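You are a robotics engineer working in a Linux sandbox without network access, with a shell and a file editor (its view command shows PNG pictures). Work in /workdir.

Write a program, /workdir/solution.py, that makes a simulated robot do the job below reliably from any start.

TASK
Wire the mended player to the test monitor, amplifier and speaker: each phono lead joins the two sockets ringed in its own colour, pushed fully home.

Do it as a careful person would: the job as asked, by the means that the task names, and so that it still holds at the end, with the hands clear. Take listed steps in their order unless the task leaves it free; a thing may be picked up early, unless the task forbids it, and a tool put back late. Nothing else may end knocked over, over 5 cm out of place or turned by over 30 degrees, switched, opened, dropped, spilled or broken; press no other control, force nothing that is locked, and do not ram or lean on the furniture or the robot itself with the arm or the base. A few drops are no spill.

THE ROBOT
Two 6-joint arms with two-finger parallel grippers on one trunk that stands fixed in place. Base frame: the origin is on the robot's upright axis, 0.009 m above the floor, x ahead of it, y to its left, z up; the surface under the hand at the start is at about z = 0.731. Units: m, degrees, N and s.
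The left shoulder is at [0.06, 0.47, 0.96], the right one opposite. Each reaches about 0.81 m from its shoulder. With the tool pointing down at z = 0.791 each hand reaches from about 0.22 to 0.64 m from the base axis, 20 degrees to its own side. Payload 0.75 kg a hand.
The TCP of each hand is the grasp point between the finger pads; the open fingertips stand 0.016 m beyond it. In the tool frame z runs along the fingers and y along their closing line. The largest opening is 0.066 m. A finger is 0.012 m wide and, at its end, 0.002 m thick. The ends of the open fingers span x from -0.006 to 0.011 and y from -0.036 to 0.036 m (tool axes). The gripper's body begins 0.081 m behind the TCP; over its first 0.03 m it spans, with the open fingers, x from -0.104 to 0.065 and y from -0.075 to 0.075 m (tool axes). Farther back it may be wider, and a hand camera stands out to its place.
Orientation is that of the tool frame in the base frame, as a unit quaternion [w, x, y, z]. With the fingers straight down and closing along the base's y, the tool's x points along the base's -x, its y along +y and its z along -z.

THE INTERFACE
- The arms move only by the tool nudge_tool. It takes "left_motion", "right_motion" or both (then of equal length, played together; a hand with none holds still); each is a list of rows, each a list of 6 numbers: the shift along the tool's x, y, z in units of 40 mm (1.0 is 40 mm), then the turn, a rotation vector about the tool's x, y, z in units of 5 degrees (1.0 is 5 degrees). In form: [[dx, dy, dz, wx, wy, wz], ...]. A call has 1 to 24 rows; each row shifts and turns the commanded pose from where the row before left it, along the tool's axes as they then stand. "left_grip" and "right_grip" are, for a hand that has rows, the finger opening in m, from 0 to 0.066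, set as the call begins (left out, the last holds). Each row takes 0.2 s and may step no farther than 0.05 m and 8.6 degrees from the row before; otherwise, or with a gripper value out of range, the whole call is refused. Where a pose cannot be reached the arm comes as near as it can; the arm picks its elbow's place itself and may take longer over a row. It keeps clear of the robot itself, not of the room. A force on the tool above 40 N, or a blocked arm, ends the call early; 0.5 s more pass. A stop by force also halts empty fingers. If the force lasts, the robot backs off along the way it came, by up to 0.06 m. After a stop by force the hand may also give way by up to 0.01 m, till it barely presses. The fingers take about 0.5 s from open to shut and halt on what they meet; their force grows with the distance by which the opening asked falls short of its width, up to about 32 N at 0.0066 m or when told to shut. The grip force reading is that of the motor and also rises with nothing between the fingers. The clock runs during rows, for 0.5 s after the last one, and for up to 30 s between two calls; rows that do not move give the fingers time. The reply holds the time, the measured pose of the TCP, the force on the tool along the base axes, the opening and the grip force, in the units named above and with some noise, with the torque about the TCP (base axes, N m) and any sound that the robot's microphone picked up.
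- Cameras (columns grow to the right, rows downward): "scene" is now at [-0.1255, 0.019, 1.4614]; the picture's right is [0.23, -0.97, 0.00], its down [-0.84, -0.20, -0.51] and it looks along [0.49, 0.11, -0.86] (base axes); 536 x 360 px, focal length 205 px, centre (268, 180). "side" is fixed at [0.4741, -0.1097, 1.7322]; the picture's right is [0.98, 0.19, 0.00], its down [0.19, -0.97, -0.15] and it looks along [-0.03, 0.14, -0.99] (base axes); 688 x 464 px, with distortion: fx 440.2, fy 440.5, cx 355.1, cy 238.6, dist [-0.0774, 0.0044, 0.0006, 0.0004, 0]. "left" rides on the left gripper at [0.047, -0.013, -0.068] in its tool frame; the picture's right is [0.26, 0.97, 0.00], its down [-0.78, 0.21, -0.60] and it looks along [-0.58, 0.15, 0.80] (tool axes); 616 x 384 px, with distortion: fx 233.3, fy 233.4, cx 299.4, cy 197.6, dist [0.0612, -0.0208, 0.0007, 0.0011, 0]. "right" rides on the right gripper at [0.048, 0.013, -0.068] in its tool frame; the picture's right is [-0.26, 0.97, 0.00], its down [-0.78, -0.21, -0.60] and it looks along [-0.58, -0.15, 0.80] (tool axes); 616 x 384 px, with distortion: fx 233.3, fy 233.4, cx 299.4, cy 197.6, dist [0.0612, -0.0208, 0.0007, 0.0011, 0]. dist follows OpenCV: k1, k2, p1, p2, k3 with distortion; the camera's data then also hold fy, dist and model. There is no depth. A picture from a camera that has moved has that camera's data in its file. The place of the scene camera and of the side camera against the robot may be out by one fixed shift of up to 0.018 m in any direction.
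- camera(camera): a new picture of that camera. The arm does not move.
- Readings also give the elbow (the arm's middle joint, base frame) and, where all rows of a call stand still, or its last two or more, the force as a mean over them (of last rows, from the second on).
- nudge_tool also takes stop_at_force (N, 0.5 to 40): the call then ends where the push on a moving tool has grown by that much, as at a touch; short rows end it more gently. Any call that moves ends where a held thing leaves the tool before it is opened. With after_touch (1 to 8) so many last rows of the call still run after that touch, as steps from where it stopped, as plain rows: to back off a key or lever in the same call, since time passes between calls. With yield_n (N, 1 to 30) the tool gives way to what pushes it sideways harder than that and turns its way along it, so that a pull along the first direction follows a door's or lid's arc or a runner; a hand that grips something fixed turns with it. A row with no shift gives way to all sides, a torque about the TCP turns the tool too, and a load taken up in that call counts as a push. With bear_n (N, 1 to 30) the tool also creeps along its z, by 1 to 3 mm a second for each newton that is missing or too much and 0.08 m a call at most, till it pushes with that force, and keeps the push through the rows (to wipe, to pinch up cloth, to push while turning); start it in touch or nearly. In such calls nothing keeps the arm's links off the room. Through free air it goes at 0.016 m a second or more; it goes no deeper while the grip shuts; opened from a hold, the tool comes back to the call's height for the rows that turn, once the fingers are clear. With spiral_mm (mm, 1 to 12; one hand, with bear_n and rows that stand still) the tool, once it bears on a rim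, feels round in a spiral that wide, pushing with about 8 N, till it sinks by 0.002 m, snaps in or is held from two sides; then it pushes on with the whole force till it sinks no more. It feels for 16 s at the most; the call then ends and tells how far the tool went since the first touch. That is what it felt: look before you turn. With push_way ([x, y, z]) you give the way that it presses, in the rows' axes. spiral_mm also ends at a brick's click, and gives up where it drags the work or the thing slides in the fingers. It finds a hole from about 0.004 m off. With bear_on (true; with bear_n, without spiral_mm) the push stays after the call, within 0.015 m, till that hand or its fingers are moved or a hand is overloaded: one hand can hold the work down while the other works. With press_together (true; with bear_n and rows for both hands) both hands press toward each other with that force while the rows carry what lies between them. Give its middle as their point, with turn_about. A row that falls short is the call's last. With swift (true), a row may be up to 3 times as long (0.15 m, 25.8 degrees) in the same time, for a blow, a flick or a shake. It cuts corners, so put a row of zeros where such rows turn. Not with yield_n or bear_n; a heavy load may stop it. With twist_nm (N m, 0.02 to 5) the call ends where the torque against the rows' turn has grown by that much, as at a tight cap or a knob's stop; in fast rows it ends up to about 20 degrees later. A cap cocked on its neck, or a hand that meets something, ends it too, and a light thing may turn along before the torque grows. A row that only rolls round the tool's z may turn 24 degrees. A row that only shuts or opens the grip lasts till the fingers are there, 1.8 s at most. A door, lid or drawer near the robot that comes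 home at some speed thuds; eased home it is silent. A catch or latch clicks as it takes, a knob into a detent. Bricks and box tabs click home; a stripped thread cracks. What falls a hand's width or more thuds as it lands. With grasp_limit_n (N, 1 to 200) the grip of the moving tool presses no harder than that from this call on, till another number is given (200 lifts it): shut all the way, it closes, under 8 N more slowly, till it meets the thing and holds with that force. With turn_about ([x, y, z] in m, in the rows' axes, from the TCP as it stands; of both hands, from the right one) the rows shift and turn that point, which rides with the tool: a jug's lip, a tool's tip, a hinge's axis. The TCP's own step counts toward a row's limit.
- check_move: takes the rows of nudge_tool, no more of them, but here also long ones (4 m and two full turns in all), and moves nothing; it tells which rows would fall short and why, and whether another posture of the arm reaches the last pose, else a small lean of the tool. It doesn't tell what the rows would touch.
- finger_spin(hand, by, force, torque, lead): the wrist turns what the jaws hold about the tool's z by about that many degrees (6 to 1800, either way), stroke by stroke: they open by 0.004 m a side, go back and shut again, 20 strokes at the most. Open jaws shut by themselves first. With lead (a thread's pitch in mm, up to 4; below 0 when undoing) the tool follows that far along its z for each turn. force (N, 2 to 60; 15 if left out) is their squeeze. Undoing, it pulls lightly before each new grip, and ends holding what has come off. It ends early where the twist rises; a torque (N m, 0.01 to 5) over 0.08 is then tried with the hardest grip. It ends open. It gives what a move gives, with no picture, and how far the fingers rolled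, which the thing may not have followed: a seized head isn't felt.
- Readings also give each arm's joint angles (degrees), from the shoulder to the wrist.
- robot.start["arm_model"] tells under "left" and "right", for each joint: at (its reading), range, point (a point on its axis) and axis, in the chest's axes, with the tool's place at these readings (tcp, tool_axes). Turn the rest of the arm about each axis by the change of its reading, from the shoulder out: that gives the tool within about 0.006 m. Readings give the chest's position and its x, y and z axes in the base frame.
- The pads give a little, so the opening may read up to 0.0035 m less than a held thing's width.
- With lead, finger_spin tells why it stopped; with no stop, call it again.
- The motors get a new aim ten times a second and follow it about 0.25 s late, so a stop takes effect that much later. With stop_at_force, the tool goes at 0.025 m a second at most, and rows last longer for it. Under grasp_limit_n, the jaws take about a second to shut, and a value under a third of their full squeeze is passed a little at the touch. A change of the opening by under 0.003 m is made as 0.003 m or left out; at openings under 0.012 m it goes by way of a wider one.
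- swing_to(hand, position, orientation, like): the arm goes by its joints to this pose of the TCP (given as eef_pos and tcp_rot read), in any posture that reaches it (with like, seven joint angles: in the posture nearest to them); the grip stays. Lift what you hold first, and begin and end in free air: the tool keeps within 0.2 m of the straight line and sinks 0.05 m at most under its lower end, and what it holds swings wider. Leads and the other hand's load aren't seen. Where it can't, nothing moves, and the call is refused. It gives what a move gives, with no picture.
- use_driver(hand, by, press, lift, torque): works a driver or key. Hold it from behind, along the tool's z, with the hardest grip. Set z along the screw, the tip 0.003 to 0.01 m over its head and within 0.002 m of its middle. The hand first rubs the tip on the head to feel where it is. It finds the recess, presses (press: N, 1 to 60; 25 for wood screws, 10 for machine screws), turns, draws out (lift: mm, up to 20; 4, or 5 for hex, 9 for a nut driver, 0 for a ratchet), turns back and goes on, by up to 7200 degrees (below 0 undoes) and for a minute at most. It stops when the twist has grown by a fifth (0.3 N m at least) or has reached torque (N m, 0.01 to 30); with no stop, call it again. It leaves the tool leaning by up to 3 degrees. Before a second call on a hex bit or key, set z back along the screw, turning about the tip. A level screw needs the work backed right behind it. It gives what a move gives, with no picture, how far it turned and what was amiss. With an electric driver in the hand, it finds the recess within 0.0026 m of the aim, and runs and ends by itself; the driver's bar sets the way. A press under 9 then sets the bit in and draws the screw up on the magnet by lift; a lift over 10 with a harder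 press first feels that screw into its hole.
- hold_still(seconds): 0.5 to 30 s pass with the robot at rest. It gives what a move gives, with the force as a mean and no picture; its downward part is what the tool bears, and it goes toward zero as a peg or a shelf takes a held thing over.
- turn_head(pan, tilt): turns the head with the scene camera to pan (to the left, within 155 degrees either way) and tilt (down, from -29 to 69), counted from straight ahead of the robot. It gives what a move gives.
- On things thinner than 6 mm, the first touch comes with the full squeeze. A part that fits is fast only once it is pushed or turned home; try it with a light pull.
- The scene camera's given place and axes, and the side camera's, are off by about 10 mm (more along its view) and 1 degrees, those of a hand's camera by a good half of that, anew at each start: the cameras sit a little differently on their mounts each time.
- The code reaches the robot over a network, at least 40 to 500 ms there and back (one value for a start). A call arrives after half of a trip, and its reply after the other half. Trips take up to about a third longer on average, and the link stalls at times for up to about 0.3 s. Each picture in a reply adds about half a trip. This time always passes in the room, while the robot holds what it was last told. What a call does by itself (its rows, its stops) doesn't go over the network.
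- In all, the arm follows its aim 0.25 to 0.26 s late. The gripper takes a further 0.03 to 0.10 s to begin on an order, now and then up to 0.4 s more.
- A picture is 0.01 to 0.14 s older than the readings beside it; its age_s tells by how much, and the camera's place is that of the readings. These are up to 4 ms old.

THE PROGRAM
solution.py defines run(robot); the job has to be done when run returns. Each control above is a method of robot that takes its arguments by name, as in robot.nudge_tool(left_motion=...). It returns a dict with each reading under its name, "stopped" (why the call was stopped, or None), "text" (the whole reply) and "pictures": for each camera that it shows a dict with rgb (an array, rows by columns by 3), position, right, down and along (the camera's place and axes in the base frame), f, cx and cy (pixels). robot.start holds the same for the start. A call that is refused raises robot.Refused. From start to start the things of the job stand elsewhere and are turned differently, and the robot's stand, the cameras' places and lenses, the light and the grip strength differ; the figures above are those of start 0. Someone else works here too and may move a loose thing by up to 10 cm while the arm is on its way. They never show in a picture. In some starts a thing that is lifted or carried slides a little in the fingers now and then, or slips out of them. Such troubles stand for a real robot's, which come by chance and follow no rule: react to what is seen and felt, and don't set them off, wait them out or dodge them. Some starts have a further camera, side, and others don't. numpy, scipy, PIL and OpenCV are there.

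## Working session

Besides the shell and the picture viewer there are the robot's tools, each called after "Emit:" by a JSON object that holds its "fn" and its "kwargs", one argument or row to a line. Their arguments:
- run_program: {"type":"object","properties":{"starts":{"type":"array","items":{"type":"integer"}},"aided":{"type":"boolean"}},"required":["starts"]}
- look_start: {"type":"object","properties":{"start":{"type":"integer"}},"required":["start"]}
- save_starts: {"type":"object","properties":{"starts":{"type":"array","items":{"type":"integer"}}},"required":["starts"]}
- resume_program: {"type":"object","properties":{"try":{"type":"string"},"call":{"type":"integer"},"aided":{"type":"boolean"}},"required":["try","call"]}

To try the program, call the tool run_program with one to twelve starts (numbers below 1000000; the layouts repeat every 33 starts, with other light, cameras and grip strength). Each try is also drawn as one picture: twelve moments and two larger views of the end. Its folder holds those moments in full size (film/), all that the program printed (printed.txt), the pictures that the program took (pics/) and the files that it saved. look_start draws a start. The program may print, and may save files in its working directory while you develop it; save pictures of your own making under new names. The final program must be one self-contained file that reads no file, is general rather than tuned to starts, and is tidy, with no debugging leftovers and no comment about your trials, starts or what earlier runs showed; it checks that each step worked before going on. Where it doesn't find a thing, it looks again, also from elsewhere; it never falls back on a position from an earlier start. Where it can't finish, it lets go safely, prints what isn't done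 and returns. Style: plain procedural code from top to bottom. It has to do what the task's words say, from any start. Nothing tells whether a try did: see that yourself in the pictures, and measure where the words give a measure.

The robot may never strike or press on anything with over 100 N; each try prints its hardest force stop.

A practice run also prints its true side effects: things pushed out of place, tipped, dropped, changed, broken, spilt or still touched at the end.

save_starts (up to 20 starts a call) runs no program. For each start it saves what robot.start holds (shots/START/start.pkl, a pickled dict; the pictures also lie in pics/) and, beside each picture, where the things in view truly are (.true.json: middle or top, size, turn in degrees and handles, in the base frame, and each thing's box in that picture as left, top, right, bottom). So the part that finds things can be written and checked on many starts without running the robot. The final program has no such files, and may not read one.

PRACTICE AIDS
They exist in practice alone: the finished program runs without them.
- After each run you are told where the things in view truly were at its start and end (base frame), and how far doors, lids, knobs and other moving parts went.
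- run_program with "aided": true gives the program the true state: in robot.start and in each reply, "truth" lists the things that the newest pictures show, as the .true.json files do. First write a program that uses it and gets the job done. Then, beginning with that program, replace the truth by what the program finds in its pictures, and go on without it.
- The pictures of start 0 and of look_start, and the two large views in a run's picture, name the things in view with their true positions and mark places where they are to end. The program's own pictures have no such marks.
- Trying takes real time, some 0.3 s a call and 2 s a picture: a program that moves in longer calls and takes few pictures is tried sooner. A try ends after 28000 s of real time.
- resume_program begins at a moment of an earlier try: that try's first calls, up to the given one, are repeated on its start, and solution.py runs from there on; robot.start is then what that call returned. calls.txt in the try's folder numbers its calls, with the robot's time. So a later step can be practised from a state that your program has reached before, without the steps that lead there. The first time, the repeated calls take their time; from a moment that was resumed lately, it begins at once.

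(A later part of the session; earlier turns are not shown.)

```bash
cd /workdir && cat dev/p4_moves.py dev/p5_plan.py
```

```text
# ------------------------------------------------------- moving among things

# Corners of the gripper's body in the tool frame: bracket, finger rail, camera and motor.
GRIPPER = np.array([[x, y * side, z] for side in (-1, 0, 1) for x, y, z in (
    (-0.062, 0.022, -0.081), (-0.100, 0.022, -0.096), (-0.111, 0.022, -0.117), (-0.075, 0.022, -0.140),
    (-0.022, 0.075, -0.070), (0.028, 0.075, -0.070), (-0.022, 0.075, -0.100), (0.028, 0.075, -0.100),
    (-0.026, 0.058, -0.070), (0.030, 0.058, -0.070), (0.003, 0.075, -0.070), (0.003, 0.075, -0.100),
    (-0.035, 0.040, -0.070), (0.035, 0.040, -0.070), (-0.035, 0.040, -0.100), (0.035, 0.040, -0.100),
    (0.047, 0.022, -0.060), (0.066, 0.022, -0.076), (0.060, 0.022, -0.095),
    (-0.030, 0.030, -0.140), (0.030, 0.030, -0.140), (-0.035, 0.035, -0.180), (0.035, 0.035, -0.180))])
PLATE = (np.array([-0.1, 0, 0.803]), 0.0, np.array([0.29, 0.8, 0.031]))


def gap(points):
    """Distance from the devices, the plugs already in them and the robot's own plate."""
    boxes = [PLATE] + [([x, y, BENCH["table"]] + 0.1 * direction(yaw), yaw, [0.1, width / 2, height])
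                       for (x, y, yaw), width, height in zip(BENCH["devices"], DEVICE_WIDTH, DEVICE_HEIGHT)]
    for socket in BENCH["filled"]:
        place, yaw = socket_pose(socket)
        boxes.append((place - 0.025 * direction(yaw), yaw, [0.025, 0.006, 0.006]))
    beyond = np.array([abs((points - middle) @ about("z", yaw)) - half for middle, yaw, half in boxes])
    return np.min(length(np.maximum(beyond, 0)) + np.minimum(beyond.max(-1), 0), 0)


def clearances(hand, joints, opening):
    """How far points of the arm stay from everything; the fingers alone may reach down to the mat."""
    elbow, wrist, tcp, axes = chain(hand, joints)
    in_tool = np.vstack([GRIPPER, *finger_points(opening), ARM[hand]["pin"]])
    points = tcp[..., None, :] + in_tool @ np.swapaxes(axes, -1, -2)
    above = points[..., 2] - BENCH["table"] + 0.02 * (np.arange(len(in_tool)) >= len(GRIPPER))
    forearm = gap(np.linspace(wrist, elbow, 8, axis=-2)) - 0.04
    return np.concatenate([np.minimum(gap(points), above), forearm], -1)


def moved(hand, joints, tcp, axes):
    """The joint angles near these that put the tool at this pose."""
    for _ in range(8):
        now_tcp, now_axes = forward(hand, joints)
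        step = joint_step(hand, joints, tcp - now_tcp, to_rotvec(axes @ now_axes.T))
        joints = np.clip(joints + step / max(1, 4 * abs(step).max()), JOINT_MIN, JOINT_MAX)
    return joints


def glide(hand, start, goal):
    """Joint angles that take the TCP along a straight line; the forearm rolls while the wrist is bent."""
    ends = forward(hand, np.array([start, goal]))[0]
    count = 2 + int(max(length(ends[1] - ends[0]) / 0.025, abs(goal - start).max() / 0.1))
    path, line = np.linspace(start, goal, count), np.linspace(*ends, count)
    progress = np.cumsum(np.r_[0, np.clip(abs(path[1:, 4] + path[:-1, 4]), 0.1, 0.6) ** 2])
    path += np.outer((progress / progress[-1] - np.linspace(0, 1, count)) * (goal - start)[3], [0, 0, 0, 1, 0, -1])
    for _ in range(5):
        tcp = forward(hand, path[:, None] + 1e-5 * np.eye(4, 6) * [1, 1, 1, 0, 0, 0])[0]
        slopes = (tcp[:, :3] - tcp[:, 3:]) / 1e-5
        path[:, :3] += np.linalg.solve(slopes @ np.swapaxes(slopes, 1, 2) + 0.002 * np.eye(3),
                                       slopes @ (line - tcp[:, 3])[..., None])[..., 0]
        path = np.clip(path, np.minimum(JOINT_MIN, start), np.maximum(JOINT_MAX, start))
    return path


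def route(hand, start, goal, opening):
    """A path between two postures, no higher and no farther back than it needs to be."""
    wanted = clearances(hand, np.array([start, goal]), opening).min(0).clip(max=0.035)
    tried = []
    for rise, back in ((0, 0), (0.04, 0), (0.04, 0.04), (0.08, 0), (0.08, 0.07), (0.14, 0), (0.14, 0.1), (0.22, 0.06)):
        stops = [start, goal]
        if rise:
            for joints in (start, goal):
                tcp, axes = forward(hand, joints)
                via = [max(tcp[0] - back, min(tcp[0], 0.28)), tcp[1], max(tcp[2], BENCH["table"] + 0.05 + rise)]
                stops.insert(-1, moved(hand, joints, np.array(via), axes))
        path = np.vstack([glide(hand, a, b)[1:] for a, b in zip(stops, stops[1:])])
        tried.append((np.max((wanted - clearances(hand, path, opening)) / wanted.clip(0.005)), path))
        if tried[-1][0] < 0.3:
            break
    if min(t[0] for t in tried) > 0.3: DEBUG("route", hand, [round(t[0], 2) for t in tried], np.degrees(goal).round())
    return cheapest(tried)[1]


def tugged(hand):
    return length(lag(hand) * [1, 1, 2]) > 0.045 or length(ARM[hand]["force"]) > 25


def carry(robot, hand, aims):
    """Take a held plug through these angles in short legs, giving up if its cord holds it back."""
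    arm = ARM[hand]
    for first in range(0, len(aims), 3):
        done = drive(robot, hand, aims[first:first + 3], pause=7 * (first + 3 >= len(aims)))
        if done and tugged(hand):
            drive(robot, hand, [], pause=4)
        if arm["blocked"] or tugged(hand):
            DEBUG(" snag", lag(hand) * 1000, arm["force"]); take_picture(robot, hand)
            arm["snagged"] = True
            ease_off(robot, hand)
        if arm["snagged"] or not done:
            return False
    return True


def travel(robot, hand, goal, grip=None):
    """Go to this posture and come to rest there, starting afresh if a move is cut short."""
    arm = ARM[hand]
    holding, arm["snagged"] = grip is None and EMPTY < arm["opening"] < OVERFULL, False
    for _ in range(3):
        aims = route(hand, true_joints(hand), goal, max(arm["opening"], grip or 0)) - arm["errors"][:6]
        if carry(robot, hand, aims) if holding else drive(robot, hand, aims, grip, pause=7):
            if abs(true_joints(hand) - goal).max() > 0.1: DEBUG("off posture", np.degrees(true_joints(hand)), np.degrees(goal))
            return True
        if arm["snagged"] or holding and arm["opening"] < EMPTY:
            break
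    return False


def reaches(hand, tcp, axes, opening):
    """The free postures for this pose, each with a cost for being cramped, near a limit or straight-wristed."""
    found = []
    for joints in postures(hand, tcp, axes):
        room = clearances(hand, joints, opening).min()
        margin = np.minimum(joints - JOINT_MIN, JOINT_MAX - joints).min()
        if room > 0.004:
            found.append((np.maximum(1 - np.array([room / 0.015, margin / 0.3, abs(joints[4]) / 0.35]), 0) @ [3, 1.5, 2],
                          joints))
    return found


def swing(start, goal):
    """A cost for the way between two postures, higher if it passes through a straight wrist."""
    change = goal - start
    return 0.1 * (length(change) + abs(change[3] + change[5])) + 0.5 * (start[4] * goal[4] < 0)


def go_to(robot, hand, poses):
    """Travel to the easiest of these poses, favouring the first, and open wide there. False if none can be reached."""
    options = [(cost + swing(true_joints(hand), joints) + 0.2 * rank, joints)
               for rank, (tcp, axes) in enumerate(poses) for cost, joints in reaches(hand, np.array(tcp), axes, WIDE)]
    if not options or not travel(robot, hand, cheapest(options)[1]):
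        return False
    return ARM[hand]["opening"] > WIDE - 0.003 or drive(robot, hand, [], WIDE, pause=2)


def park(robot, hand):
    if BENCH["at work"] == hand:
        go_to(robot, hand, [([0.29, 0.4 * SIDE[hand], z], tool_axes(0, 15)) for z in (1.02, 1.06, 1.1)])
        BENCH["at work"] = None


def take_turn(robot, hand):
    """Only one arm works over the bench at a time."""
    if BENCH["at work"] not in (hand, None):
        park(robot, BENCH["at work"])
    BENCH["at work"] = hand


def step_to(robot, hand, tcp, axes, gain=1.0, stride=0.006):
    """A short straight move by what the tool is still off this pose."""
    joints = true_joints(hand)
    (now_tcp, now_axes), (model_tcp, model_axes) = tool_pose(hand), forward(hand, joints)
    change = moved(hand, joints, model_tcp + tcp - now_tcp, axes @ now_axes.T @ model_axes) - joints
    count = 1 + int(length(tcp - now_tcp) / stride)
    return drive(robot, hand, ARM[hand]["aim"] + gain * np.outer(np.arange(1, count + 1) / count, change), pause=2)


def settle(robot, hand, tcp, axes, tolerance, rounds=6):
    """Creep up to a pose till the TCP is within the tolerance."""
    for _ in range(rounds):
        off = length(tcp - tool_pose(hand)[0])
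        if off < tolerance:
            return True
        step_to(robot, hand, tcp, axes, max(0.5, 1 - 0.001 / off))
    return False


# ---------------------------------------------------------------- planning

# Leans of the fingers (degrees) with which a plug can be pushed in, and what each costs.
PUSH_LEANS = {35: 0.0, 43: 0.15, 27: 0.25}
# What it costs to lay a plug down elsewhere first.
DETOUR = 2.9
# The heights through which a trapped lead is drawn out; at the last it hangs free.
DRAW_RISES = np.arange(0.16, 0.57, 0.02)
# The picks and pushes that have failed, the leads that have snagged and those that were drawn out.
TRIED = {"picks": [], "pushes": [], "snags": [], "draws": []}


def heading_of(axis):
    return np.arctan2(axis[1], axis[0])


def grip_pose(plug, lean, turn, roll):
    """The tool's pose round a lying plug, with the lowest corner of the fingers just off the mat."""
    centre, heading = plug["centre"] - 0.0025 * plug["axis"], heading_of(plug["axis"]) + np.radians(turn)
    axes = tool_axes(heading, lean, roll)
    lowest = ((finger_points(AJAR)[:, :4] - FINGERTIP) @ axes[2]).min()
    down = tool_axes(heading, 0, roll)[:, 2]
    return centre + (BARREL_RADIUS - 0.001 + lowest) * down - axes @ FINGERTIP, axes


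def push_options(socket):
    """The ways to stand at a socket with its plug pushed home."""
    place, yaw = socket_pose(socket)
    options = []
    for hand, lean, roll in itertools.product(HANDS, PUSH_LEANS, (0, -12, 12, -24, 24)):
        axes = tool_axes(yaw, lean, roll)
        for cost, joints in reaches(hand, place - 0.016 * direction(yaw) - axes @ FINGERTIP, axes, AJAR):
            cost += PUSH_LEANS[lean] + abs(roll) / 40 + 0.4 * TRIED["pushes"].count((socket, hand, lean))
            options.append(dict(socket=socket, hand=hand, lean=lean, roll=roll, joints=joints, cost=cost))
    return options


def failed_grips(plug):
    return [grip for centre, grip in TRIED["picks"] if length(centre - plug["centre"]) < 0.02]


def pick_options(plug, grips):
    """The ways to take a lying plug. Fingers that come askew turn it into line as they shut."""
    options = []
    for hand, lean, turn, roll in grips:
        skew = abs((turn + 90) % 180 - 90)
        for cost, joints in reaches(hand, *grip_pose(plug, lean, turn, roll), AJAR):
            cost += (skew / 35) ** 2 + abs(roll) / 12 + failed_grips(plug).count((hand, turn))
            options.append(dict(plug=plug, hand=hand, lean=lean, turn=turn, roll=roll, joints=joints,
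                                opening=AJAR + 0.014 * (skew / 55) ** 2, cost=cost))
    return options


def any_picks(plug, ends=(0, 180)):
    """All the ways to take a lying plug, facing its pin or its cord, the best first."""
    turns = np.add.outer(ends, [0, -20, 20, -40, 40, -55, 55]).ravel()
    return sorted(pick_options(plug, itertools.product(HANDS, (43, 30, 15, 0, -20), turns, (0, -10, 10))),
                  key=lambda pick: pick["cost"])


def direct_jobs(plug, pushes, turns=(0, -15, 15, -30, 30)):
    """The ways to take a plug straight to a socket, as (cost, pick, push)."""
    pushes = [push for push in pushes if SOCKET_COLOUR[push["socket"]] == plug["colour"]]
    grips = dict.fromkeys((push["hand"], push["lean"], turn, 0) for push in pushes for turn in turns)
    return [(pick["cost"] + push["cost"] + swing(pick["joints"], push["joints"]), pick, push)
            for pick in pick_options(plug, grips) for push in pushes
            if (pick["hand"], pick["lean"]) == (push["hand"], push["lean"])]


def covering(plug, plugs, centre, axis):
    """How many other lying plugs this one and its cord would come to cover from a new place."""
    bends = [centre + 0.02 * axis, centre - 0.09 * axis, plug["centre"] - 0.12 * plug["axis"]]
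    cord = np.linspace(bends[:2], bends[1:], 20).reshape(-1, 3)
    return sum(np.clip(2 - length((cord - other["centre"])[:, :2]).min() / 0.022, 0, 1)
               for other in plugs if other is not plug)


def pushes_for(plug, plugs, pushes):
    """The pushes that suit a plug, each made dearer by the trouble that it leaves to the lead's other end."""
    pushes = [push for push in pushes if SOCKET_COLOUR[push["socket"]] == plug["colour"]]
    others = [job for twin in plugs if twin is not plug for job in direct_jobs(twin, pushes)]
    left = [min([DETOUR + 0.5] + [cost for cost, _, other in others if other["socket"] != push["socket"]]) for push in pushes]
    return [dict(push, cost=push["cost"] + trouble - min(left)) for push, trouble in zip(pushes, left)]


def free_spot(picks, plugs, pushes):
    """Where to lay a plug so that it can be taken straight to a socket, as (cost, pick, spot)."""
    plug, (x, y, yaw) = picks[0]["plug"], BENCH["devices"][1]
    ends = [socket_pose(socket)[0] for socket in BENCH["filled"] if SOCKET_COLOUR[socket] == plug["colour"]]
    clutter = BENCH["clutter"][length(BENCH["clutter"] - plug["centre"]) > 0.025]
    spots = []
    for out, along in itertools.product(np.arange(0.09, 0.24, 0.02), np.arange(-0.42, 0.24, 0.02)):
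        centre = [x, y, BENCH["table"] + BARREL_RADIUS] + about("z", yaw) @ [-out, along, 0]
        room = np.min(length(clutter - centre), initial=0.035)
        if centre[0] > 0.25 and all(length(centre - end) < 0.33 for end in ends):
            for heading in np.radians(np.arange(-90, 91, 30)):
                cost = (5 * (1 - room / 0.035) + 3 * length(centre - plug["centre"])
                        + 0.25 * abs(wrap(heading - heading_of(plug["axis"])))
                        + 2 * covering(plug, plugs, centre, direction(heading)))
                spots.append((cost, dict(colour=plug["colour"], centre=centre, axis=direction(heading))))
    best = (np.inf, None, None)
    for cost, spot in sorted(spots, key=lambda entry: entry[0]):
        if cost + 0.6 + min(pick["cost"] for pick in picks) > best[0]:
            break
        onward = cheapest(direct_jobs(spot, pushes, turns=[0]))
        if onward and onward[0] < DETOUR:
            for pick in picks:
                for lay in pick_options(spot, [(pick["hand"], pick["lean"], 180 * (pick["turn"] > 90), 0)]):
                    total = cost + 1.5 * onward[0] + pick["cost"] + lay["cost"] + 2 * swing(pick["joints"], lay["joints"])
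                    best = cheapest([best, (total, pick, lay)])
    return best


def open_pushes():
    return [push for socket in range(len(SOCKET_COLOUR)) if socket not in BENCH["filled"] for push in push_options(socket)]


def over_entry(hand, entry, rise):
    """The tool's pose this far up from where a cord runs under a device, and a little way out from it."""
    back = BENCH["devices"][1, 2] + np.pi
    tcp = entry + 0.03 * direction(back) + rise * direction(back, np.radians(77))
    return tcp, tool_axes(heading_of(tcp - SHOULDER[hand]), 10 + 80 * rise)


def choose_draw(plugs):
    """The pick for a lead that lies far under a device, or has snagged there, by its longer free end."""
    options = []
    for plug in plugs:
        draws, snags = (TRIED[kind].count(plug["colour"]) for kind in ("draws", "snags"))
        runs = [other["run"] for other in plugs if other["colour"] == plug["colour"]]
        if plug["entry"] is not None and draws < 3 and (snags > draws or np.mean(runs) < 0.21 and not BENCH["filled"]):
            hands = [hand for hand in HANDS
                     if all(reaches(hand, *over_entry(hand, plug["entry"], rise), AJAR) for rise in DRAW_RISES[[0, -1]])]
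            options += [(pick["cost"] - pick["lean"] / 100 - 30 * (plug["run"] - max(runs)), pick)
                        for pick in any_picks(plug, ends=[0]) if pick["hand"] in hands]
    return cheapest(options)[1] if options else None


def choose_job(plugs):
    """The next pick and where it leads: a push, or a better place to lie. Plugs near the devices go first."""
    ranked, all_pushes = [], open_pushes()
    for plug in plugs:
        pushes = pushes_for(plug, plugs, all_pushes)
        covers = {push["socket"]: 2 * covering(plug, plugs, socket_pose(push["socket"])[0], direction(0)) for push in pushes}
        picks = any_picks(plug)
        if not picks or not pushes:
            continue
        job = cheapest([(cost + covers[push["socket"]], pick, push) for cost, pick, push in direct_jobs(plug, pushes)
                        if cost < DETOUR + picks[0]["cost"]])
        urge = 8 * gap_to_devices(plug["centre"]) + 2 * plug["crowded"] + 1.5 * len(failed_grips(plug))
        ranked.append((urge + (covers[job[2]["socket"]] if job else 0.3), job, picks, pushes))
    for _, job, picks, pushes in sorted(ranked, key=lambda entry: entry[0]):
        if not job:
            varied = {(pick["hand"], pick["lean"], pick["turn"] > 90, pick["joints"][4] > 0): pick for pick in picks[::-1]}
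            job = free_spot([pick for pick in varied.values() if pick["cost"] < picks[0]["cost"] + 1.5], plugs, pushes)
        if job[1]:
            return job[1:]
    return None, None
```

```bash
cd /workdir && cat dev/p6_handling.py
```

```text
# ---------------------------------------------------- picking up and laying down

def way_out(hand, joints, opening):
    """The free way up from a low posture: straight up if there is room, else aslant."""
    tcp, axes = forward(hand, joints)
    ways = np.array([[x, 0, 0.045] for x in (0, -0.015, 0.015, -0.035, 0.035, 0.06)])
    return max(ways, key=lambda way: min(0.012, clearances(
        hand, np.linspace(joints, moved(hand, joints, tcp + way, axes), 5)[1:], opening).min()))


def measure_lying(views, plug, within):
    """A lying plug as the newest of these close views shows it; the older ones add depth if it has lain still."""
    shots = [(view, camera_pose(view)) for view in views]
    near = [found for found in find_plugs(views[-1], [plug["colour"]])
            if length(found["centre"] - plug["centre"]) < within and found["axis"] @ plug["axis"] > 0.9]
    spread = [0.01, 0.01, 0.0005, 0.3, 0.02, 0.3]
    newest = max((fit_plug(shots[-1:], guess, spread, (0.004, 0.003, 0.002, 0.001)) for guess in [plug] + near),
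                 key=lambda fit: fit["share"])
    together = fit_plug(shots, newest, [0.01, 0.01, 0.001, 0.3, 0.01, 0.5])
    DEBUG(" look", len(near), (together["centre"] - plug["centre"]) * 1000, (together["centre"][2] - BENCH["table"]) * 1000, (together["axis"] - plug["axis"]) * 57, newest["share"], together["share"], together["halo"])
    return together if together["share"] > newest["share"] - 0.15 else newest


def in_room(view, held):
    """A held plug's centre and axis in the base frame when this picture was taken."""
    tcp, axes = corrected(view["hand"], ARM[view["hand"]]["errors"], view["joints"], view["tcp"], view["axes"])
    return tcp + axes @ held["centre"], axes @ held["axis"]


def measure_held(view, held):
    """The plug between the fingers, in the tool frame, allowing for its having slid or tilted."""
    frame, fits = plug_frame(held["axis"]), []
    for ahead, up, pitch in ((0, 0, 0), (0.005, 0, 0), (-0.005, 0, 0), (0, 0, 0.3), (0, 0, -0.3), (0, 0.003, 0), (0, -0.003, 0)):
        guess = dict(held, centre=held["centre"] + [ahead, 0, up] @ frame, axis=direction(0, pitch) @ frame)
        fits.append(fit_plug([(view, ARM[view["hand"]]["mount"])], guess, [0.001, 0.0005, 0.001, 0.01, 0.05, 0.4]))
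        if fits[0]["share"] > 0.8:
            break
    f = max(fits, key=lambda fit: fit["share"] + 0.12 * (fit is fits[0])); DEBUG(" held", (f["centre"] - held["centre"]) * 1000, (f["axis"] - held["axis"]) * 57, f["share"], f["halo"], len(fits))
    return max(fits, key=lambda fit: fit["share"] + 0.12 * (fit is fits[0]))


def well_held(held, lean):
    """Whether a plug sits in the fingers squarely enough to be pushed in."""
    axes = tool_axes(0, lean)
    ahead, _, up = axes @ (held["centre"] - FINGERTIP)
    return -0.007 < ahead < 0.011 and -0.002 < up < 0.008 and (axes @ held["axis"])[0] > np.cos(np.radians(16))


def let_go(robot, hand, opening=AJAR):
    drive(robot, hand, [], opening, pause=2)
    tcp, axes = tool_pose(hand)
    step_to(robot, hand, tcp + way_out(hand, true_joints(hand), opening), axes, stride=0.012)


def pick_up(robot, pick):
    """Take a lying plug by its barrel and lift it. Gives how it is held, or None."""
    hand, plug, grip, views = pick["hand"], pick["plug"], (pick["lean"], pick["turn"], pick["roll"]), []
    take_turn(robot, hand)
    out = way_out(hand, pick["joints"], pick["opening"])
    tcp, axes = grip_pose(plug, *grip)
    if not travel(robot, hand, moved(hand, pick["joints"], tcp + out, axes), pick["opening"]):
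        return None
    for within, height, tolerance in ((0.025, 0.4, 0.003), (0.008, 0, 0.0015), (0, 0, 0.003)):
        views.append(take_picture(robot, hand))
        seen = measure_lying(views, plug, within)
        if seen["share"] > 0.4 and seen["axis"] @ plug["axis"] > 0.9:
            plug = seen
        elif height and not failed_grips(plug):
            return None
        tcp, axes = grip_pose(plug, *grip)
        settle(robot, hand, tcp + height * out, axes, tolerance)
    drive(robot, hand, [], 0.0, pause=2)
    DEBUG(" shut", ARM[hand]["opening"] * 1000, ARM[hand]["force"], (tool_pose(hand)[0] - tcp) * 1000)
    if not EMPTY < ARM[hand]["opening"] < OVERFULL:
        let_go(robot, hand, pick["opening"])
        return None
    tcp, axes = tool_pose(hand)
    held = dict(plug, centre=(plug["centre"] - tcp) @ axes * [1, 0, 1],
                axis=tool_axes(0, pick["lean"])[0] * np.sign(np.cos(np.radians(pick["turn"]))))
    step_to(robot, hand, tcp + out, axes, stride=0.012)
    if ARM[hand]["opening"] < EMPTY:
        return None
    seen = measure_held(take_picture(robot, hand), held)
    return seen if seen["share"] > 0.55 else held


def lay_down(robot, spots, height):
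    """Let the held plug go at this height over the first of these spots that its cord lets it reach."""
    hand = spots[0]["hand"]
    for spot in spots:
        tcp, axes = grip_pose(spot["plug"], spot["lean"], spot["turn"], spot["roll"])
        if travel(robot, hand, moved(hand, spot["joints"], tcp + way_out(hand, spot["joints"], AJAR), axes)):
            settle(robot, hand, tcp + height * UP, axes, 0.003)
            break
        if ARM[hand]["opening"] < 0.002:
            break
        TRIED["snags"].append(spot["plug"]["colour"])
    let_go(robot, hand)


def draw_out(robot, hand, plug):
    """Draw a held lead upward till it is free. That takes the device's weight off it instead of dragging it."""
    arm, slack, strained = ARM[hand], 0, 0
    starts = reaches(hand, *over_entry(hand, plug["entry"], DRAW_RISES[0]), AJAR)
    path = [min(starts, key=lambda start: start[0] + swing(true_joints(hand), start[1]))[1]]
    drive(robot, hand, route(hand, true_joints(hand), path[0], AJAR) - arm["errors"][:6], pause=2)
    if abs(true_joints(hand) - path[0]).max() > 0.2 and not travel(robot, hand, path[0]):
        return
    for rise in DRAW_RISES[1:]:
        path.append(moved(hand, path[-1], *over_entry(hand, plug["entry"], rise)))
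        if not drive(robot, hand, np.linspace(*path[-2:], 5)[1:] - arm["errors"][:6], pause=2):
            break
        DEBUG(" draw", rise, lag(hand) * 1000, arm["force"])
        slack = slack + 1 if lag(hand)[2] < 0.0065 and rise > plug["run"] + 0.02 else 0
        # A hard pull means that the device is tilting, which mustn't go far.
        strained += lag(hand)[2] > 0.026
        if slack == 3 or strained == 5:
            break
    drive(robot, hand, np.linspace(arm["aim"], path[-5:][0] - arm["errors"][:6], 12)[1:])


# -------------------------------------------------------------- plugging in

# Where the pin's tip is held, from its socket: back, toward the arm's own side and up.
TO_SEE_RING = np.array([[0.019, 0.022, 0.06], [0.019, 0.045, 0.045], [0.019, -0.04, 0.055], [0.045, 0.01, 0.075]])
TO_SEE_PLUG = np.array([[0.014, 0.024, 0.002], [0.014, -0.032, 0.002], [0.04, 0.015, 0.002]])


def push_pose(push, place, held, short):
    """The tool's pose with the held plug in line with the socket, the barrel's centre this far from the ring."""
    way = direction(socket_pose(push["socket"])[1])
    axes = tool_axes(heading_of(way), push["lean"], push["roll"])
    axes = from_rotvec(np.cross(axes @ held["axis"], way)) @ axes
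    return place - short * way - axes @ held["centre"], axes


def posture_at(push, place, held, offset):
    """The posture with the pin's tip this far from its socket, or None if there is no room for it."""
    hand, (tcp, axes) = push["hand"], push_pose(push, place, held, PIN_TIP)
    way, left = axes @ held["axis"], axes[:, 1]
    joints = moved(hand, push["joints"], tcp + offset @ np.array([-way, SIDE[hand] * left, np.cross(way, left)]), axes)
    return joints if clearances(hand, joints, OVERFULL)[:len(GRIPPER)].min() > 0 else None


def views_round(robot, push, place, held, offsets):
    """Pictures, one at a time, with the held plug at these offsets from its socket."""
    hand = push["hand"]
    for offset in offsets:
        joints = posture_at(push, place, held, offset)
        if joints is not None and travel(robot, hand, joints):
            yield take_picture(robot, hand)
        if ARM[hand]["snagged"] or ARM[hand]["opening"] < EMPTY:
            break


def line_up(robot, push, held):
    """Bring the pin just in front of its socket. Gives the socket's place and the held plug, or None."""
    hand, socket = push["hand"], push["socket"]
    expected = socket_pose(socket)[0]
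    for view in views_round(robot, push, expected, held, TO_SEE_RING):
        shots = [(view, in_room(view, held))]
        guesses = [expected] + [ring_position(ring) for ring in find_rings(view) if ring["colour"] == held["colour"]]
        place, support = max((fit_socket(shots, socket, guess) for guess in guesses if length(guess - expected) < 0.04),
                             key=lambda fit: min(fit[1], 25))
        DEBUG(" ring", (place - expected) * 1000, support, len(guesses))
        if support >= 18:
            break
    else:
        return None
    # The plug is measured against the plain front, since the ring behind it would pass for part of it.
    for view in views_round(robot, push, place, held, TO_SEE_PLUG):
        seen = measure_held(view, held)
        if seen["share"] > 0.55:
            break
    else:
        return None
    if not well_held(seen, push["lean"]) or posture_at(push, place, seen, [SEATED - PIN_TIP, 0, 0]) is None:
        DEBUG(" badly held", well_held(seen, push["lean"]))
        return None
    settle(robot, hand, *push_pose(push, place, seen, PIN_TIP + 0.012), 0.002)
    shots += [(near, in_room(near, seen)) for near in (view, take_picture(robot, hand))]
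    place, support = fit_socket(shots, socket, place)
    DEBUG(" ring", (place - expected) * 1000, support)
    settle(robot, hand, *push_pose(push, place, seen, PIN_TIP + 0.007), 0.001)
    return (place, seen) if ARM[hand]["opening"] > EMPTY else None


def push_home(robot, hand, home, way, limit=27):
    """Push straight toward this place of the TCP, then ease off. Gives "home" (it snapped), "stuck" or "missed".

    The soft arm would sag under a plain push, so travel that fails to happen is turned into
    the joint deflections that give a force along the way alone."""
    arm, stride = ARM[hand], 0.002
    slopes = jacobian(hand, true_joints(hand))[:3]
    per_newton = way @ slopes / STIFFNESS
    give = way @ slopes @ per_newton
    snaps, load, asked, steps_left, tipped = arm["snaps"], 0.0, 0.0, 12, False
    depth = (tool_pose(hand)[0] - home) @ way
    for step in range(70):
        off = tool_pose(hand)[0] - home
        gained, depth = off @ way - depth, off @ way
        ahead, *sways = (joint_step(hand, true_joints(hand), line, np.zeros(3)) for line in plug_frame(way))
        short = max(asked - gained, -load * give) if step > 1 else 0
        load += short / give
        firm = load > limit or length(arm["force"]) > 33
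        steps_left -= 4 * (arm["snaps"] > snaps) + firm
        # A pin that bears on the front beside the hole tips over and lets the hand lurch.
        tipped = gained > 0.008 or abs(off[2]) > 0.0045
        KEEP('push', hand=hand, depth=depth + 0.011, aside=off - depth * way, way=way, est=load, snapped=arm["snaps"] > snaps)
        if tipped or steps_left <= 0 or depth > 0.025:
            break
        asked = 0 if firm else stride
        steer = 0.4 * (plug_frame(way)[1:] @ off * [load < 4, 1]) @ sways
        aim = arm["aim"] + (asked - short) * ahead + short / give * per_newton - steer
        if step == 0:
            arm["preload"] = STICTION * np.clip(2 * ahead, -1, 1)
        if load > 4:
            sway = sways[step % 2] * (0.0007 + 0.00004 * load)
            done = drive(robot, hand, aim + np.outer([1, 1, -1, -1, 0], sway), pause=1)
        else:
            done = drive(robot, hand, [aim], pause=1, lead=0)
        if not done:
            break
    DEBUG(" pushed", step, depth * 1000, load, arm["force"], "home" if arm["snaps"] > snaps else "missed" if tipped else "stuck")
    ease_off(robot, hand)
    return "home" if arm["snaps"] > snaps else "missed" if tipped else "stuck"


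def look_at_socket(view, socket):
    """What a picture shows in a socket: "empty", "home", "stuck" (a plug that stands proud) or None if unclear.

    Also gives how far a plug stands proud, and notes where the device now is."""
    (expected, yaw), camera, colour = socket_pose(socket), camera_pose(view), SOCKET_COLOUR[socket]
    way = direction(yaw)
    if any(ring["colour"] == colour and length(ring_position(ring) - expected) < 0.025 for ring in find_rings(view)):
        return "empty", 0

    def standing(place, spread):
        guesses = [dict(colour=colour, centre=place - (SEATED + run) * way, axis=way, halo=0) for run in (0, 0.005, 0.01, -0.005)]
        return max((fit_plug([(view, camera)], guess, spread) for guess in guesses), key=lambda fit: fit["share"])

    plug = standing(expected, [0.005, 0.005, 0.0005, 0.03, 0.02, 0.4])
    place, support = max((fit_socket([(view, (plug["centre"], plug["axis"]))], socket, guess)
                          for guess in (expected, plug["centre"] + SEATED * way)), key=lambda fit: fit[1])
    plug = standing(place, [0.005, 0.0003, 0.00005, 0.01, 0.005, 0.4])
    proud = (place - plug["centre"]) @ way - SEATED
    DEBUG(" socket", socket, (place - expected) * 1000, support, "proud", proud * 1000, plug["share"], SEAT(socket))
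    if support < 15 or plug["share"] < 0.4:
        return None, 0
    BENCH["devices"][SOCKET_DEVICE[socket], :2] += (place - expected)[:2]
    return "stuck" if proud > 0.0025 else "home", proud


def press_in(robot, push, proud):
    """Take a plug that stands proud of its socket by the neck and push on the barrel's shoulder."""
    hand, (place, yaw), leaned = push["hand"], socket_pose(push["socket"]), tool_axes(0, push["lean"])
    held = dict(centre=FINGERTIP + [BARREL_HALF + 0.0075, 0, 0.003] @ leaned, axis=leaned[0])
    tcp, axes = push_pose(push, place, held, SEATED + proud)
    if not travel(robot, hand, moved(hand, push["joints"], tcp + 0.03 * UP, axes), AJAR):
        return "stuck"
    outcome = "stuck"
    for ahead in (0, 0.0035, 0.007):
        settle(robot, hand, tcp + ahead * direction(yaw), axes, 0.001)
        drive(robot, hand, [], 0.0, pause=2)
        DEBUG(" neck", ARM[hand]["opening"] * 1000); take_picture(robot, hand)
        if ARM[hand]["opening"] > BARE_CORD:
            outcome = push_home(robot, hand, tcp + proud * direction(yaw), direction(yaw))
            break
        drive(robot, hand, [], AJAR, pause=2)
    let_go(robot, hand)
    return "home" if outcome == "home" else "stuck"


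def plug_in(robot, push, held):
    """Push the held plug into its socket and let go. False if it didn't enter and is still held, or was lost."""
    hand, socket = push["hand"], push["socket"]
    way = direction(socket_pose(socket)[1])
    lined_up = line_up(robot, push, held)
    if not lined_up:
        return False
    home, axes = push_pose(push, *lined_up, SEATED)
    outcome = push_home(robot, hand, home, way, VARIANT())
    if outcome == "missed":
        # Backing off with a plug that is in after all would drag the device along.
        seen = measure_held(take_picture(robot, hand), lined_up[1])
        if seen["share"] < 0.4 or not well_held(seen, push["lean"]):
            step_to(robot, hand, tool_pose(hand)[0] - 0.02 * way, axes)
            DEBUG(" missed"); take_picture(robot, hand)
            return False
        outcome = "stuck"
    # A device that was pushed back lies as far beyond its old place as the hand went.
    slid = max((tool_pose(hand)[0] - home) @ way - 0.003, 0)
    BENCH["devices"][SOCKET_DEVICE[socket], :2] += (lined_up[0] - socket_pose(socket)[0] + slid * way)[:2]
    let_go(robot, hand)
    BENCH["filled"][socket] = outcome
    seen, proud = look_at_socket(take_picture(robot, hand), socket)
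    if seen == "empty":
        del BENCH["filled"][socket]
    elif seen and outcome == "stuck":
        BENCH["filled"][socket] = press_in(robot, push, proud)
        DEBUG(look_at_socket(take_picture(robot, hand), socket))
    return True
```

```bash
cd /workdir && cat dev/p7_task.py dev/debug.py; cat dev/brief.sh dev/part.sh
```

```text
# ------------------------------------------------------------------ the job

def look_from(robot, hand, poses):
    """A picture from one of these poses, as a list that is empty if none can be reached."""
    return [take_picture(robot, hand)] if go_to(robot, hand, poses) else []


def facing(socket, turn, lean, back, up):
    """Poses that look at a socket from a little way off."""
    place, yaw = socket_pose(socket)
    heading = yaw + np.radians(turn)
    return [(place - (back + more) * direction(heading) + (up + more) * UP, tool_axes(heading, lean)) for more in (0, 0.02, 0.04)]


def survey(robot):
    """Find the sockets, and calibrate the cameras and the arms on them."""
    for hand in HANDS:
        take_reading(hand, robot.start)
        restart_command(hand)
        arm, picture = ARM[hand], robot.start["pictures"][hand]
        mount = (picture["position"] - arm["tcp"]) @ arm["axes"], arm["axes"].T @ picture_axes(picture)
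        arm.update(given_mount=mount, mount=mount, errors=np.zeros(12), pin=FINGERTIP, snaps=0, snagged=False)
    # Till they have been seen, the devices are taken to stand as near as they can.
    BENCH.update({"devices": np.c_[np.full(4, 0.42), DEVICE_PLACE, np.zeros(4)], "height": 0.78, "table": 0.74,
                  "filled": {}, "at work": None})
    views = {hand: [] for hand in HANDS}
    for hand in sorted(HANDS, key=lambda hand: abs(ARM[hand]["tcp"][1])):
        for y, heading, lean in ((0.16, -60, 10), (0.13, 0, 38), (0.30, 0, 36)):
            axes = tool_axes(np.radians(heading * SIDE[hand]), lean)
            views[hand] += look_from(robot, hand, [([0.3, y * SIDE[hand], 0.94], axes)])
        fit_mount(hand, views[hand])
    rings = [ring for hand in HANDS for view in views[hand] for ring in find_rings(view)]
    guess_bench(rings)
    calibrate(rings, 0.08)
    calibrate(rings, 0.04)
    for hand, sockets in (("left", (0, 1, 2)), ("right", (7, 6, 5))):
        take_turn(robot, hand)
        for socket, (turn, *stand) in zip(sockets, ((0, 45, 0.1, 0.07), (0, 35, 0.08, 0.07), (-45, 30, 0.13, 0.09))):
            views[hand] += look_from(robot, hand, facing(socket, turn * SIDE[hand], *stand))
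        for poses in over_mat(hand)[:2]:
            views[hand] += look_from(robot, hand, poses)
        fit_mount(hand, views[hand])
    calibrate([ring for hand in HANDS for view in views[hand] for ring in find_rings(view)], 0.04)
    for h in HANDS: DEBUG(h, len(views[h]), ARM[h]['errors'] * np.repeat([57.3, 57.3, 1000, 57.3], 3), (ARM[h]['mount'][0] - ARM[h]['given_mount'][0]) * 1000)


def over_mat(hand):
    """Viewpoints over the mat, each with a few heights to choose from."""
    x = (BENCH["devices"][1, 0] + 0.2) / 2
    return [[([x, y * SIDE[hand], z], tool_axes(np.radians(heading * SIDE[hand]), lean)) for z in (0.89, 0.92, 0.95)]
            for y, heading, lean in ((0.1, -90, 0), (0.24, -90, 0), (0.05, 0, -10), (0.2, 0, -10), (0.38, -90, 0))]


def scan(robot, views):
    """Add to these views from one place after another till every loose plug has been seen."""
    wanted = collections.Counter(colour for socket, colour in enumerate(SOCKET_COLOUR) if socket not in BENCH["filled"])
    first, second = sorted(HANDS, key=lambda hand: hand != BENCH["at work"])
    sightings = [plug for view in views for plug in find_plugs(view, wanted)]
    for hand, viewpoints in ((first, slice(2)), (second, slice(2)), (second, slice(2, None)), (first, slice(2, None))):
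        take_turn(robot, hand)
        fresh = [view for poses in over_mat(hand)[viewpoints] for view in look_from(robot, hand, poses)]
        views += fresh
        top = top_view(views)
        follow_devices(top)
        sightings += [plug for view in fresh for plug in find_plugs(view, wanted)]
        plugs = []
        for plug in sorted(sightings, key=lambda plug: plug["doubt"]):
            gaps = [length(plug["centre"] - other["centre"]) for other in plugs if other["colour"] == plug["colour"]]
            if len(gaps) < wanted[plug["colour"]] and min(gaps, default=1) > 0.014:
                plugs.append(plug)
        if len(plugs) == wanted.total() and (BENCH["filled"] or hand == second):
            break
    grid = mat_grid(0.003)
    cords = np.max([thin_image(top, colour, 9) for colour in COLOURS], 0) > 0.08
    BENCH["clutter"] = grid[cords & (gap_to_devices(grid) > 0.01)][::2]
    for plug in plugs:
        plug["entry"], plug["run"] = cord_entry(top, plug)
    DEBUG("scan", len(plugs), "of", wanted.total(), " ".join("%s(%.0f,%.0f,%.0f%s%s)" % (p["colour"][0], *p["centre"][:2] * 1000, heading_of(p["axis"]) * 57.3, " c%.1f" % p["crowded"] if p["crowded"] > 0.05 else "", " u%.2f" % p["run"] if p["run"] < 0.4 else "") for p in plugs))
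    return plugs


def describe(o): return "%s %s/%s/%s c%.1f q%s" % (o["hand"], o["lean"], o.get("turn"), o["roll"], o["cost"], np.degrees(o["joints"]).round().astype(int)), o.get("socket") if "socket" in o else (o["plug"]["colour"], (o["plug"]["centre"][:2] * 1000).round().tolist(), round(heading_of(o["plug"]["axis"]) * 57.3))


def put_back(robot, plugs, pick):
    """Lay down a plug that may have tipped in the fingers, with room for its length under them."""
    hand = pick["hand"]
    if ARM[hand]["opening"] > 0.002:
        spot = free_spot([dict(pick, joints=true_joints(hand))], plugs, open_pushes())[2]
        lay_down(robot, [spot, pick] if spot else [pick], 0.02)


def do_job(robot, plugs, pick, target):
    """Take a plug to its socket or to a better place to lie; with no target, draw its lead free."""
    hand, plug = pick["hand"], pick["plug"]
    DEBUG("=====", *describe(pick), "->", *(describe(target) if target else ["DRAW"]))
    held = pick_up(robot, pick)
    if not held:
        TRIED["picks"].append((plug["centre"], (hand, pick["turn"])))
        DEBUG("FAILED pick")
        return
    ARM[hand]["pin"] = held["centre"] + PIN_TIP * held["axis"]
    if not target:
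        TRIED["draws"].append(plug["colour"])
        draw_out(robot, hand, plug)
        put_back(robot, plugs, pick)
    elif "socket" not in target:
        lay_down(robot, [target, pick], 0.002)
    elif not plug_in(robot, target, held):
        TRIED["pushes"].append((target["socket"], hand, target["lean"]))
        DEBUG("FAILED push")
        if ARM[hand]["snagged"]:
            TRIED["snags"].append(plug["colour"])
        put_back(robot, plugs, pick)
    ARM[hand]["pin"] = FINGERTIP


def check_sockets(robot):
    """Look at every socket aslant, note what is in it, and press in any plug that stands proud. Gives the views."""
    order, views = range(len(SOCKET_COLOUR)), []
    for socket in order if BENCH["at work"] == "left" else order[::-1]:
        hand, seen = "left" if socket_pose(socket)[0][1] > 0 else "right", None
        take_turn(robot, hand)
        for turn in (-50, 45, 0):
            for view in look_from(robot, hand, facing(socket, turn * SIDE[hand], 25, 0.075, 0.045)):
                seen, proud = look_at_socket(view, socket)
                views.append(view)
            DEBUG(" check", socket, turn, seen)
            if seen:
                break
        if seen == "empty":
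            BENCH["filled"].pop(socket, None)
        elif seen and (proud > 0.005 or BENCH["filled"].get(socket) != "home"):
            BENCH["filled"].pop(socket, None)
            push = min(push_options(socket), key=lambda option: option["cost"], default=None)
            BENCH["filled"][socket] = "stuck"
            if push:
                take_turn(robot, push["hand"])
                BENCH["filled"][socket] = press_in(robot, push, proud)
    return views


def run(robot):
    survey(robot)
    checks, views = 0, []
    for _ in range(30):
        plugs = scan(robot, views) if len(BENCH["filled"]) < len(SOCKET_COLOUR) else []
        draw, views = choose_draw(plugs), []
        pick, target = (draw, None) if draw else choose_job(plugs)
        if pick:
            do_job(robot, plugs, pick, target)
            continue
        views = check_sockets(robot)
        checks += 1
        if checks == 3 or list(BENCH["filled"].values()) == ["home"] * len(SOCKET_COLOUR):
            break
    park(robot, BENCH["at work"])
    DEBUG("RESULT", BENCH["filled"])


# ---- dev-only logging
import time as _tm, pickle as _pk, traceback as _tb
np.set_printoptions(precision=1, suppress=True, linewidth=200)
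LOG = []; TRUTH = {}; NCALL = [0]
def DEBUG(*a): print('[%d]' % NCALL[0], *[round(float(x), 3) if isinstance(x, (float, np.floating)) else x for x in a])
def KEEP(kind, **k):
    import copy
    LOG.append(dict(kind=kind, call=NCALL[0], arm=copy.deepcopy(ARM), bench=copy.deepcopy({a: b for a, b in BENCH.items() if a not in ('clutter',)}), truth=TRUTH.get('all'), **k))
_V = [0]
def VARIANT():
    _V[0] += 1; return 27
def SEAT(socket):
    T = TRUTH.get('all') or []
    d = [t for t in T if DEVICE_NAMES[SOCKET_DEVICE[socket]] in t['name']]
    if not d: return ''
    F = plug_frame(direction(np.radians(d[0]['yaw'] + 90)))
    P = [((np.array(t['centre']) - d[0]['centre']) @ F.T - [-[.1014, .105, .105, .1045][SOCKET_DEVICE[socket]], SOCKET_OFFSET[socket], 0.036 - d[0]['size'][2] / 2], t['tilt']) for t in T if t['name'] == SOCKET_COLOUR[socket] + ' phono plug']
    if not P: return ''
    p = min(P, key=lambda p: length(p[0]))
    return 'TRUE %s tilt %d' % (p[0] * 1000, p[1])
class _R:
    def __init__(s, r): s._r = r; s.start = r.start; s.Refused = r.Refused
    def __getattr__(s, n):
        f = getattr(s._r, n)
        def g(**k):
            r = f(**k); NCALL[0] += 1
            if NCALL[0] > 1300: raise RuntimeError('too long')
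            if n == 'camera':
                TRUTH['all'] = r.get('truth'); TRUTH['raw'] = r['pictures'][k['camera']]['rgb']
            else:
                extra = [l for l in r['text'].split('\n') if l and not l.startswith(('left_', 'right_', 'chest', 'head', 't:', 'left joints allow', 'right joints allow', 'stops so far'))]
                if r.get('stopped') or extra: DEBUG('  !!', r.get('stopped'), extra)
            return r
        return g
_tp = take_picture
def take_picture(robot, hand):
    v = _tp(robot, hand); v['id'] = NCALL[0]
    KEEP('view', view={k: x for k, x in v.items() if k != 'rgb'}, scale=float(v['rgb'].mean() / TRUTH['raw'].mean()))
    return v
_run = run
def run(robot):
    try: _run(_R(robot))
    except Exception: print(_tb.format_exc())
    DEBUG('cpu', _tm.process_time()); KEEP('end'); _pk.dump(LOG, open('log.pkl', 'wb')); print(' ' * 3000)
#!/bin/sh
# brief.sh RUN:START
grep -E "=====|FAILED|pushed|RESULT|Trace|Error|route|off posture|neck|badly|!! [^N]|out of reach|cpu|thud|snag|device" /workdir/runs/$(echo $1 | sed 's/:/_start/')/printed.txt | sed -E 's/ q\[[^]]*\]//g; s/ +/ /g; s/\.0([],])/\1/g' | tr -d "'" | cut -c1-${2:-130}
#!/bin/sh
# part.sh RUN:START from to [from to ...]
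f=/workdir/runs/$(echo $1 | sed 's/:/_start/')/printed.txt; shift
while [ $# -gt 1 ]; do awk -F'[][]' -v a=$1 -v b=$2 '$2>=a && $2<=b' $f | sed -E 's/ +/ /g; s/\.0([],])/\1/g' | tr -d "'" | sed -E "s#; the commanded pose.*##; s#\(the readings.*##; s#out of reach, appr.*#out of reach#" | cut -c1-220; shift 2; done
```

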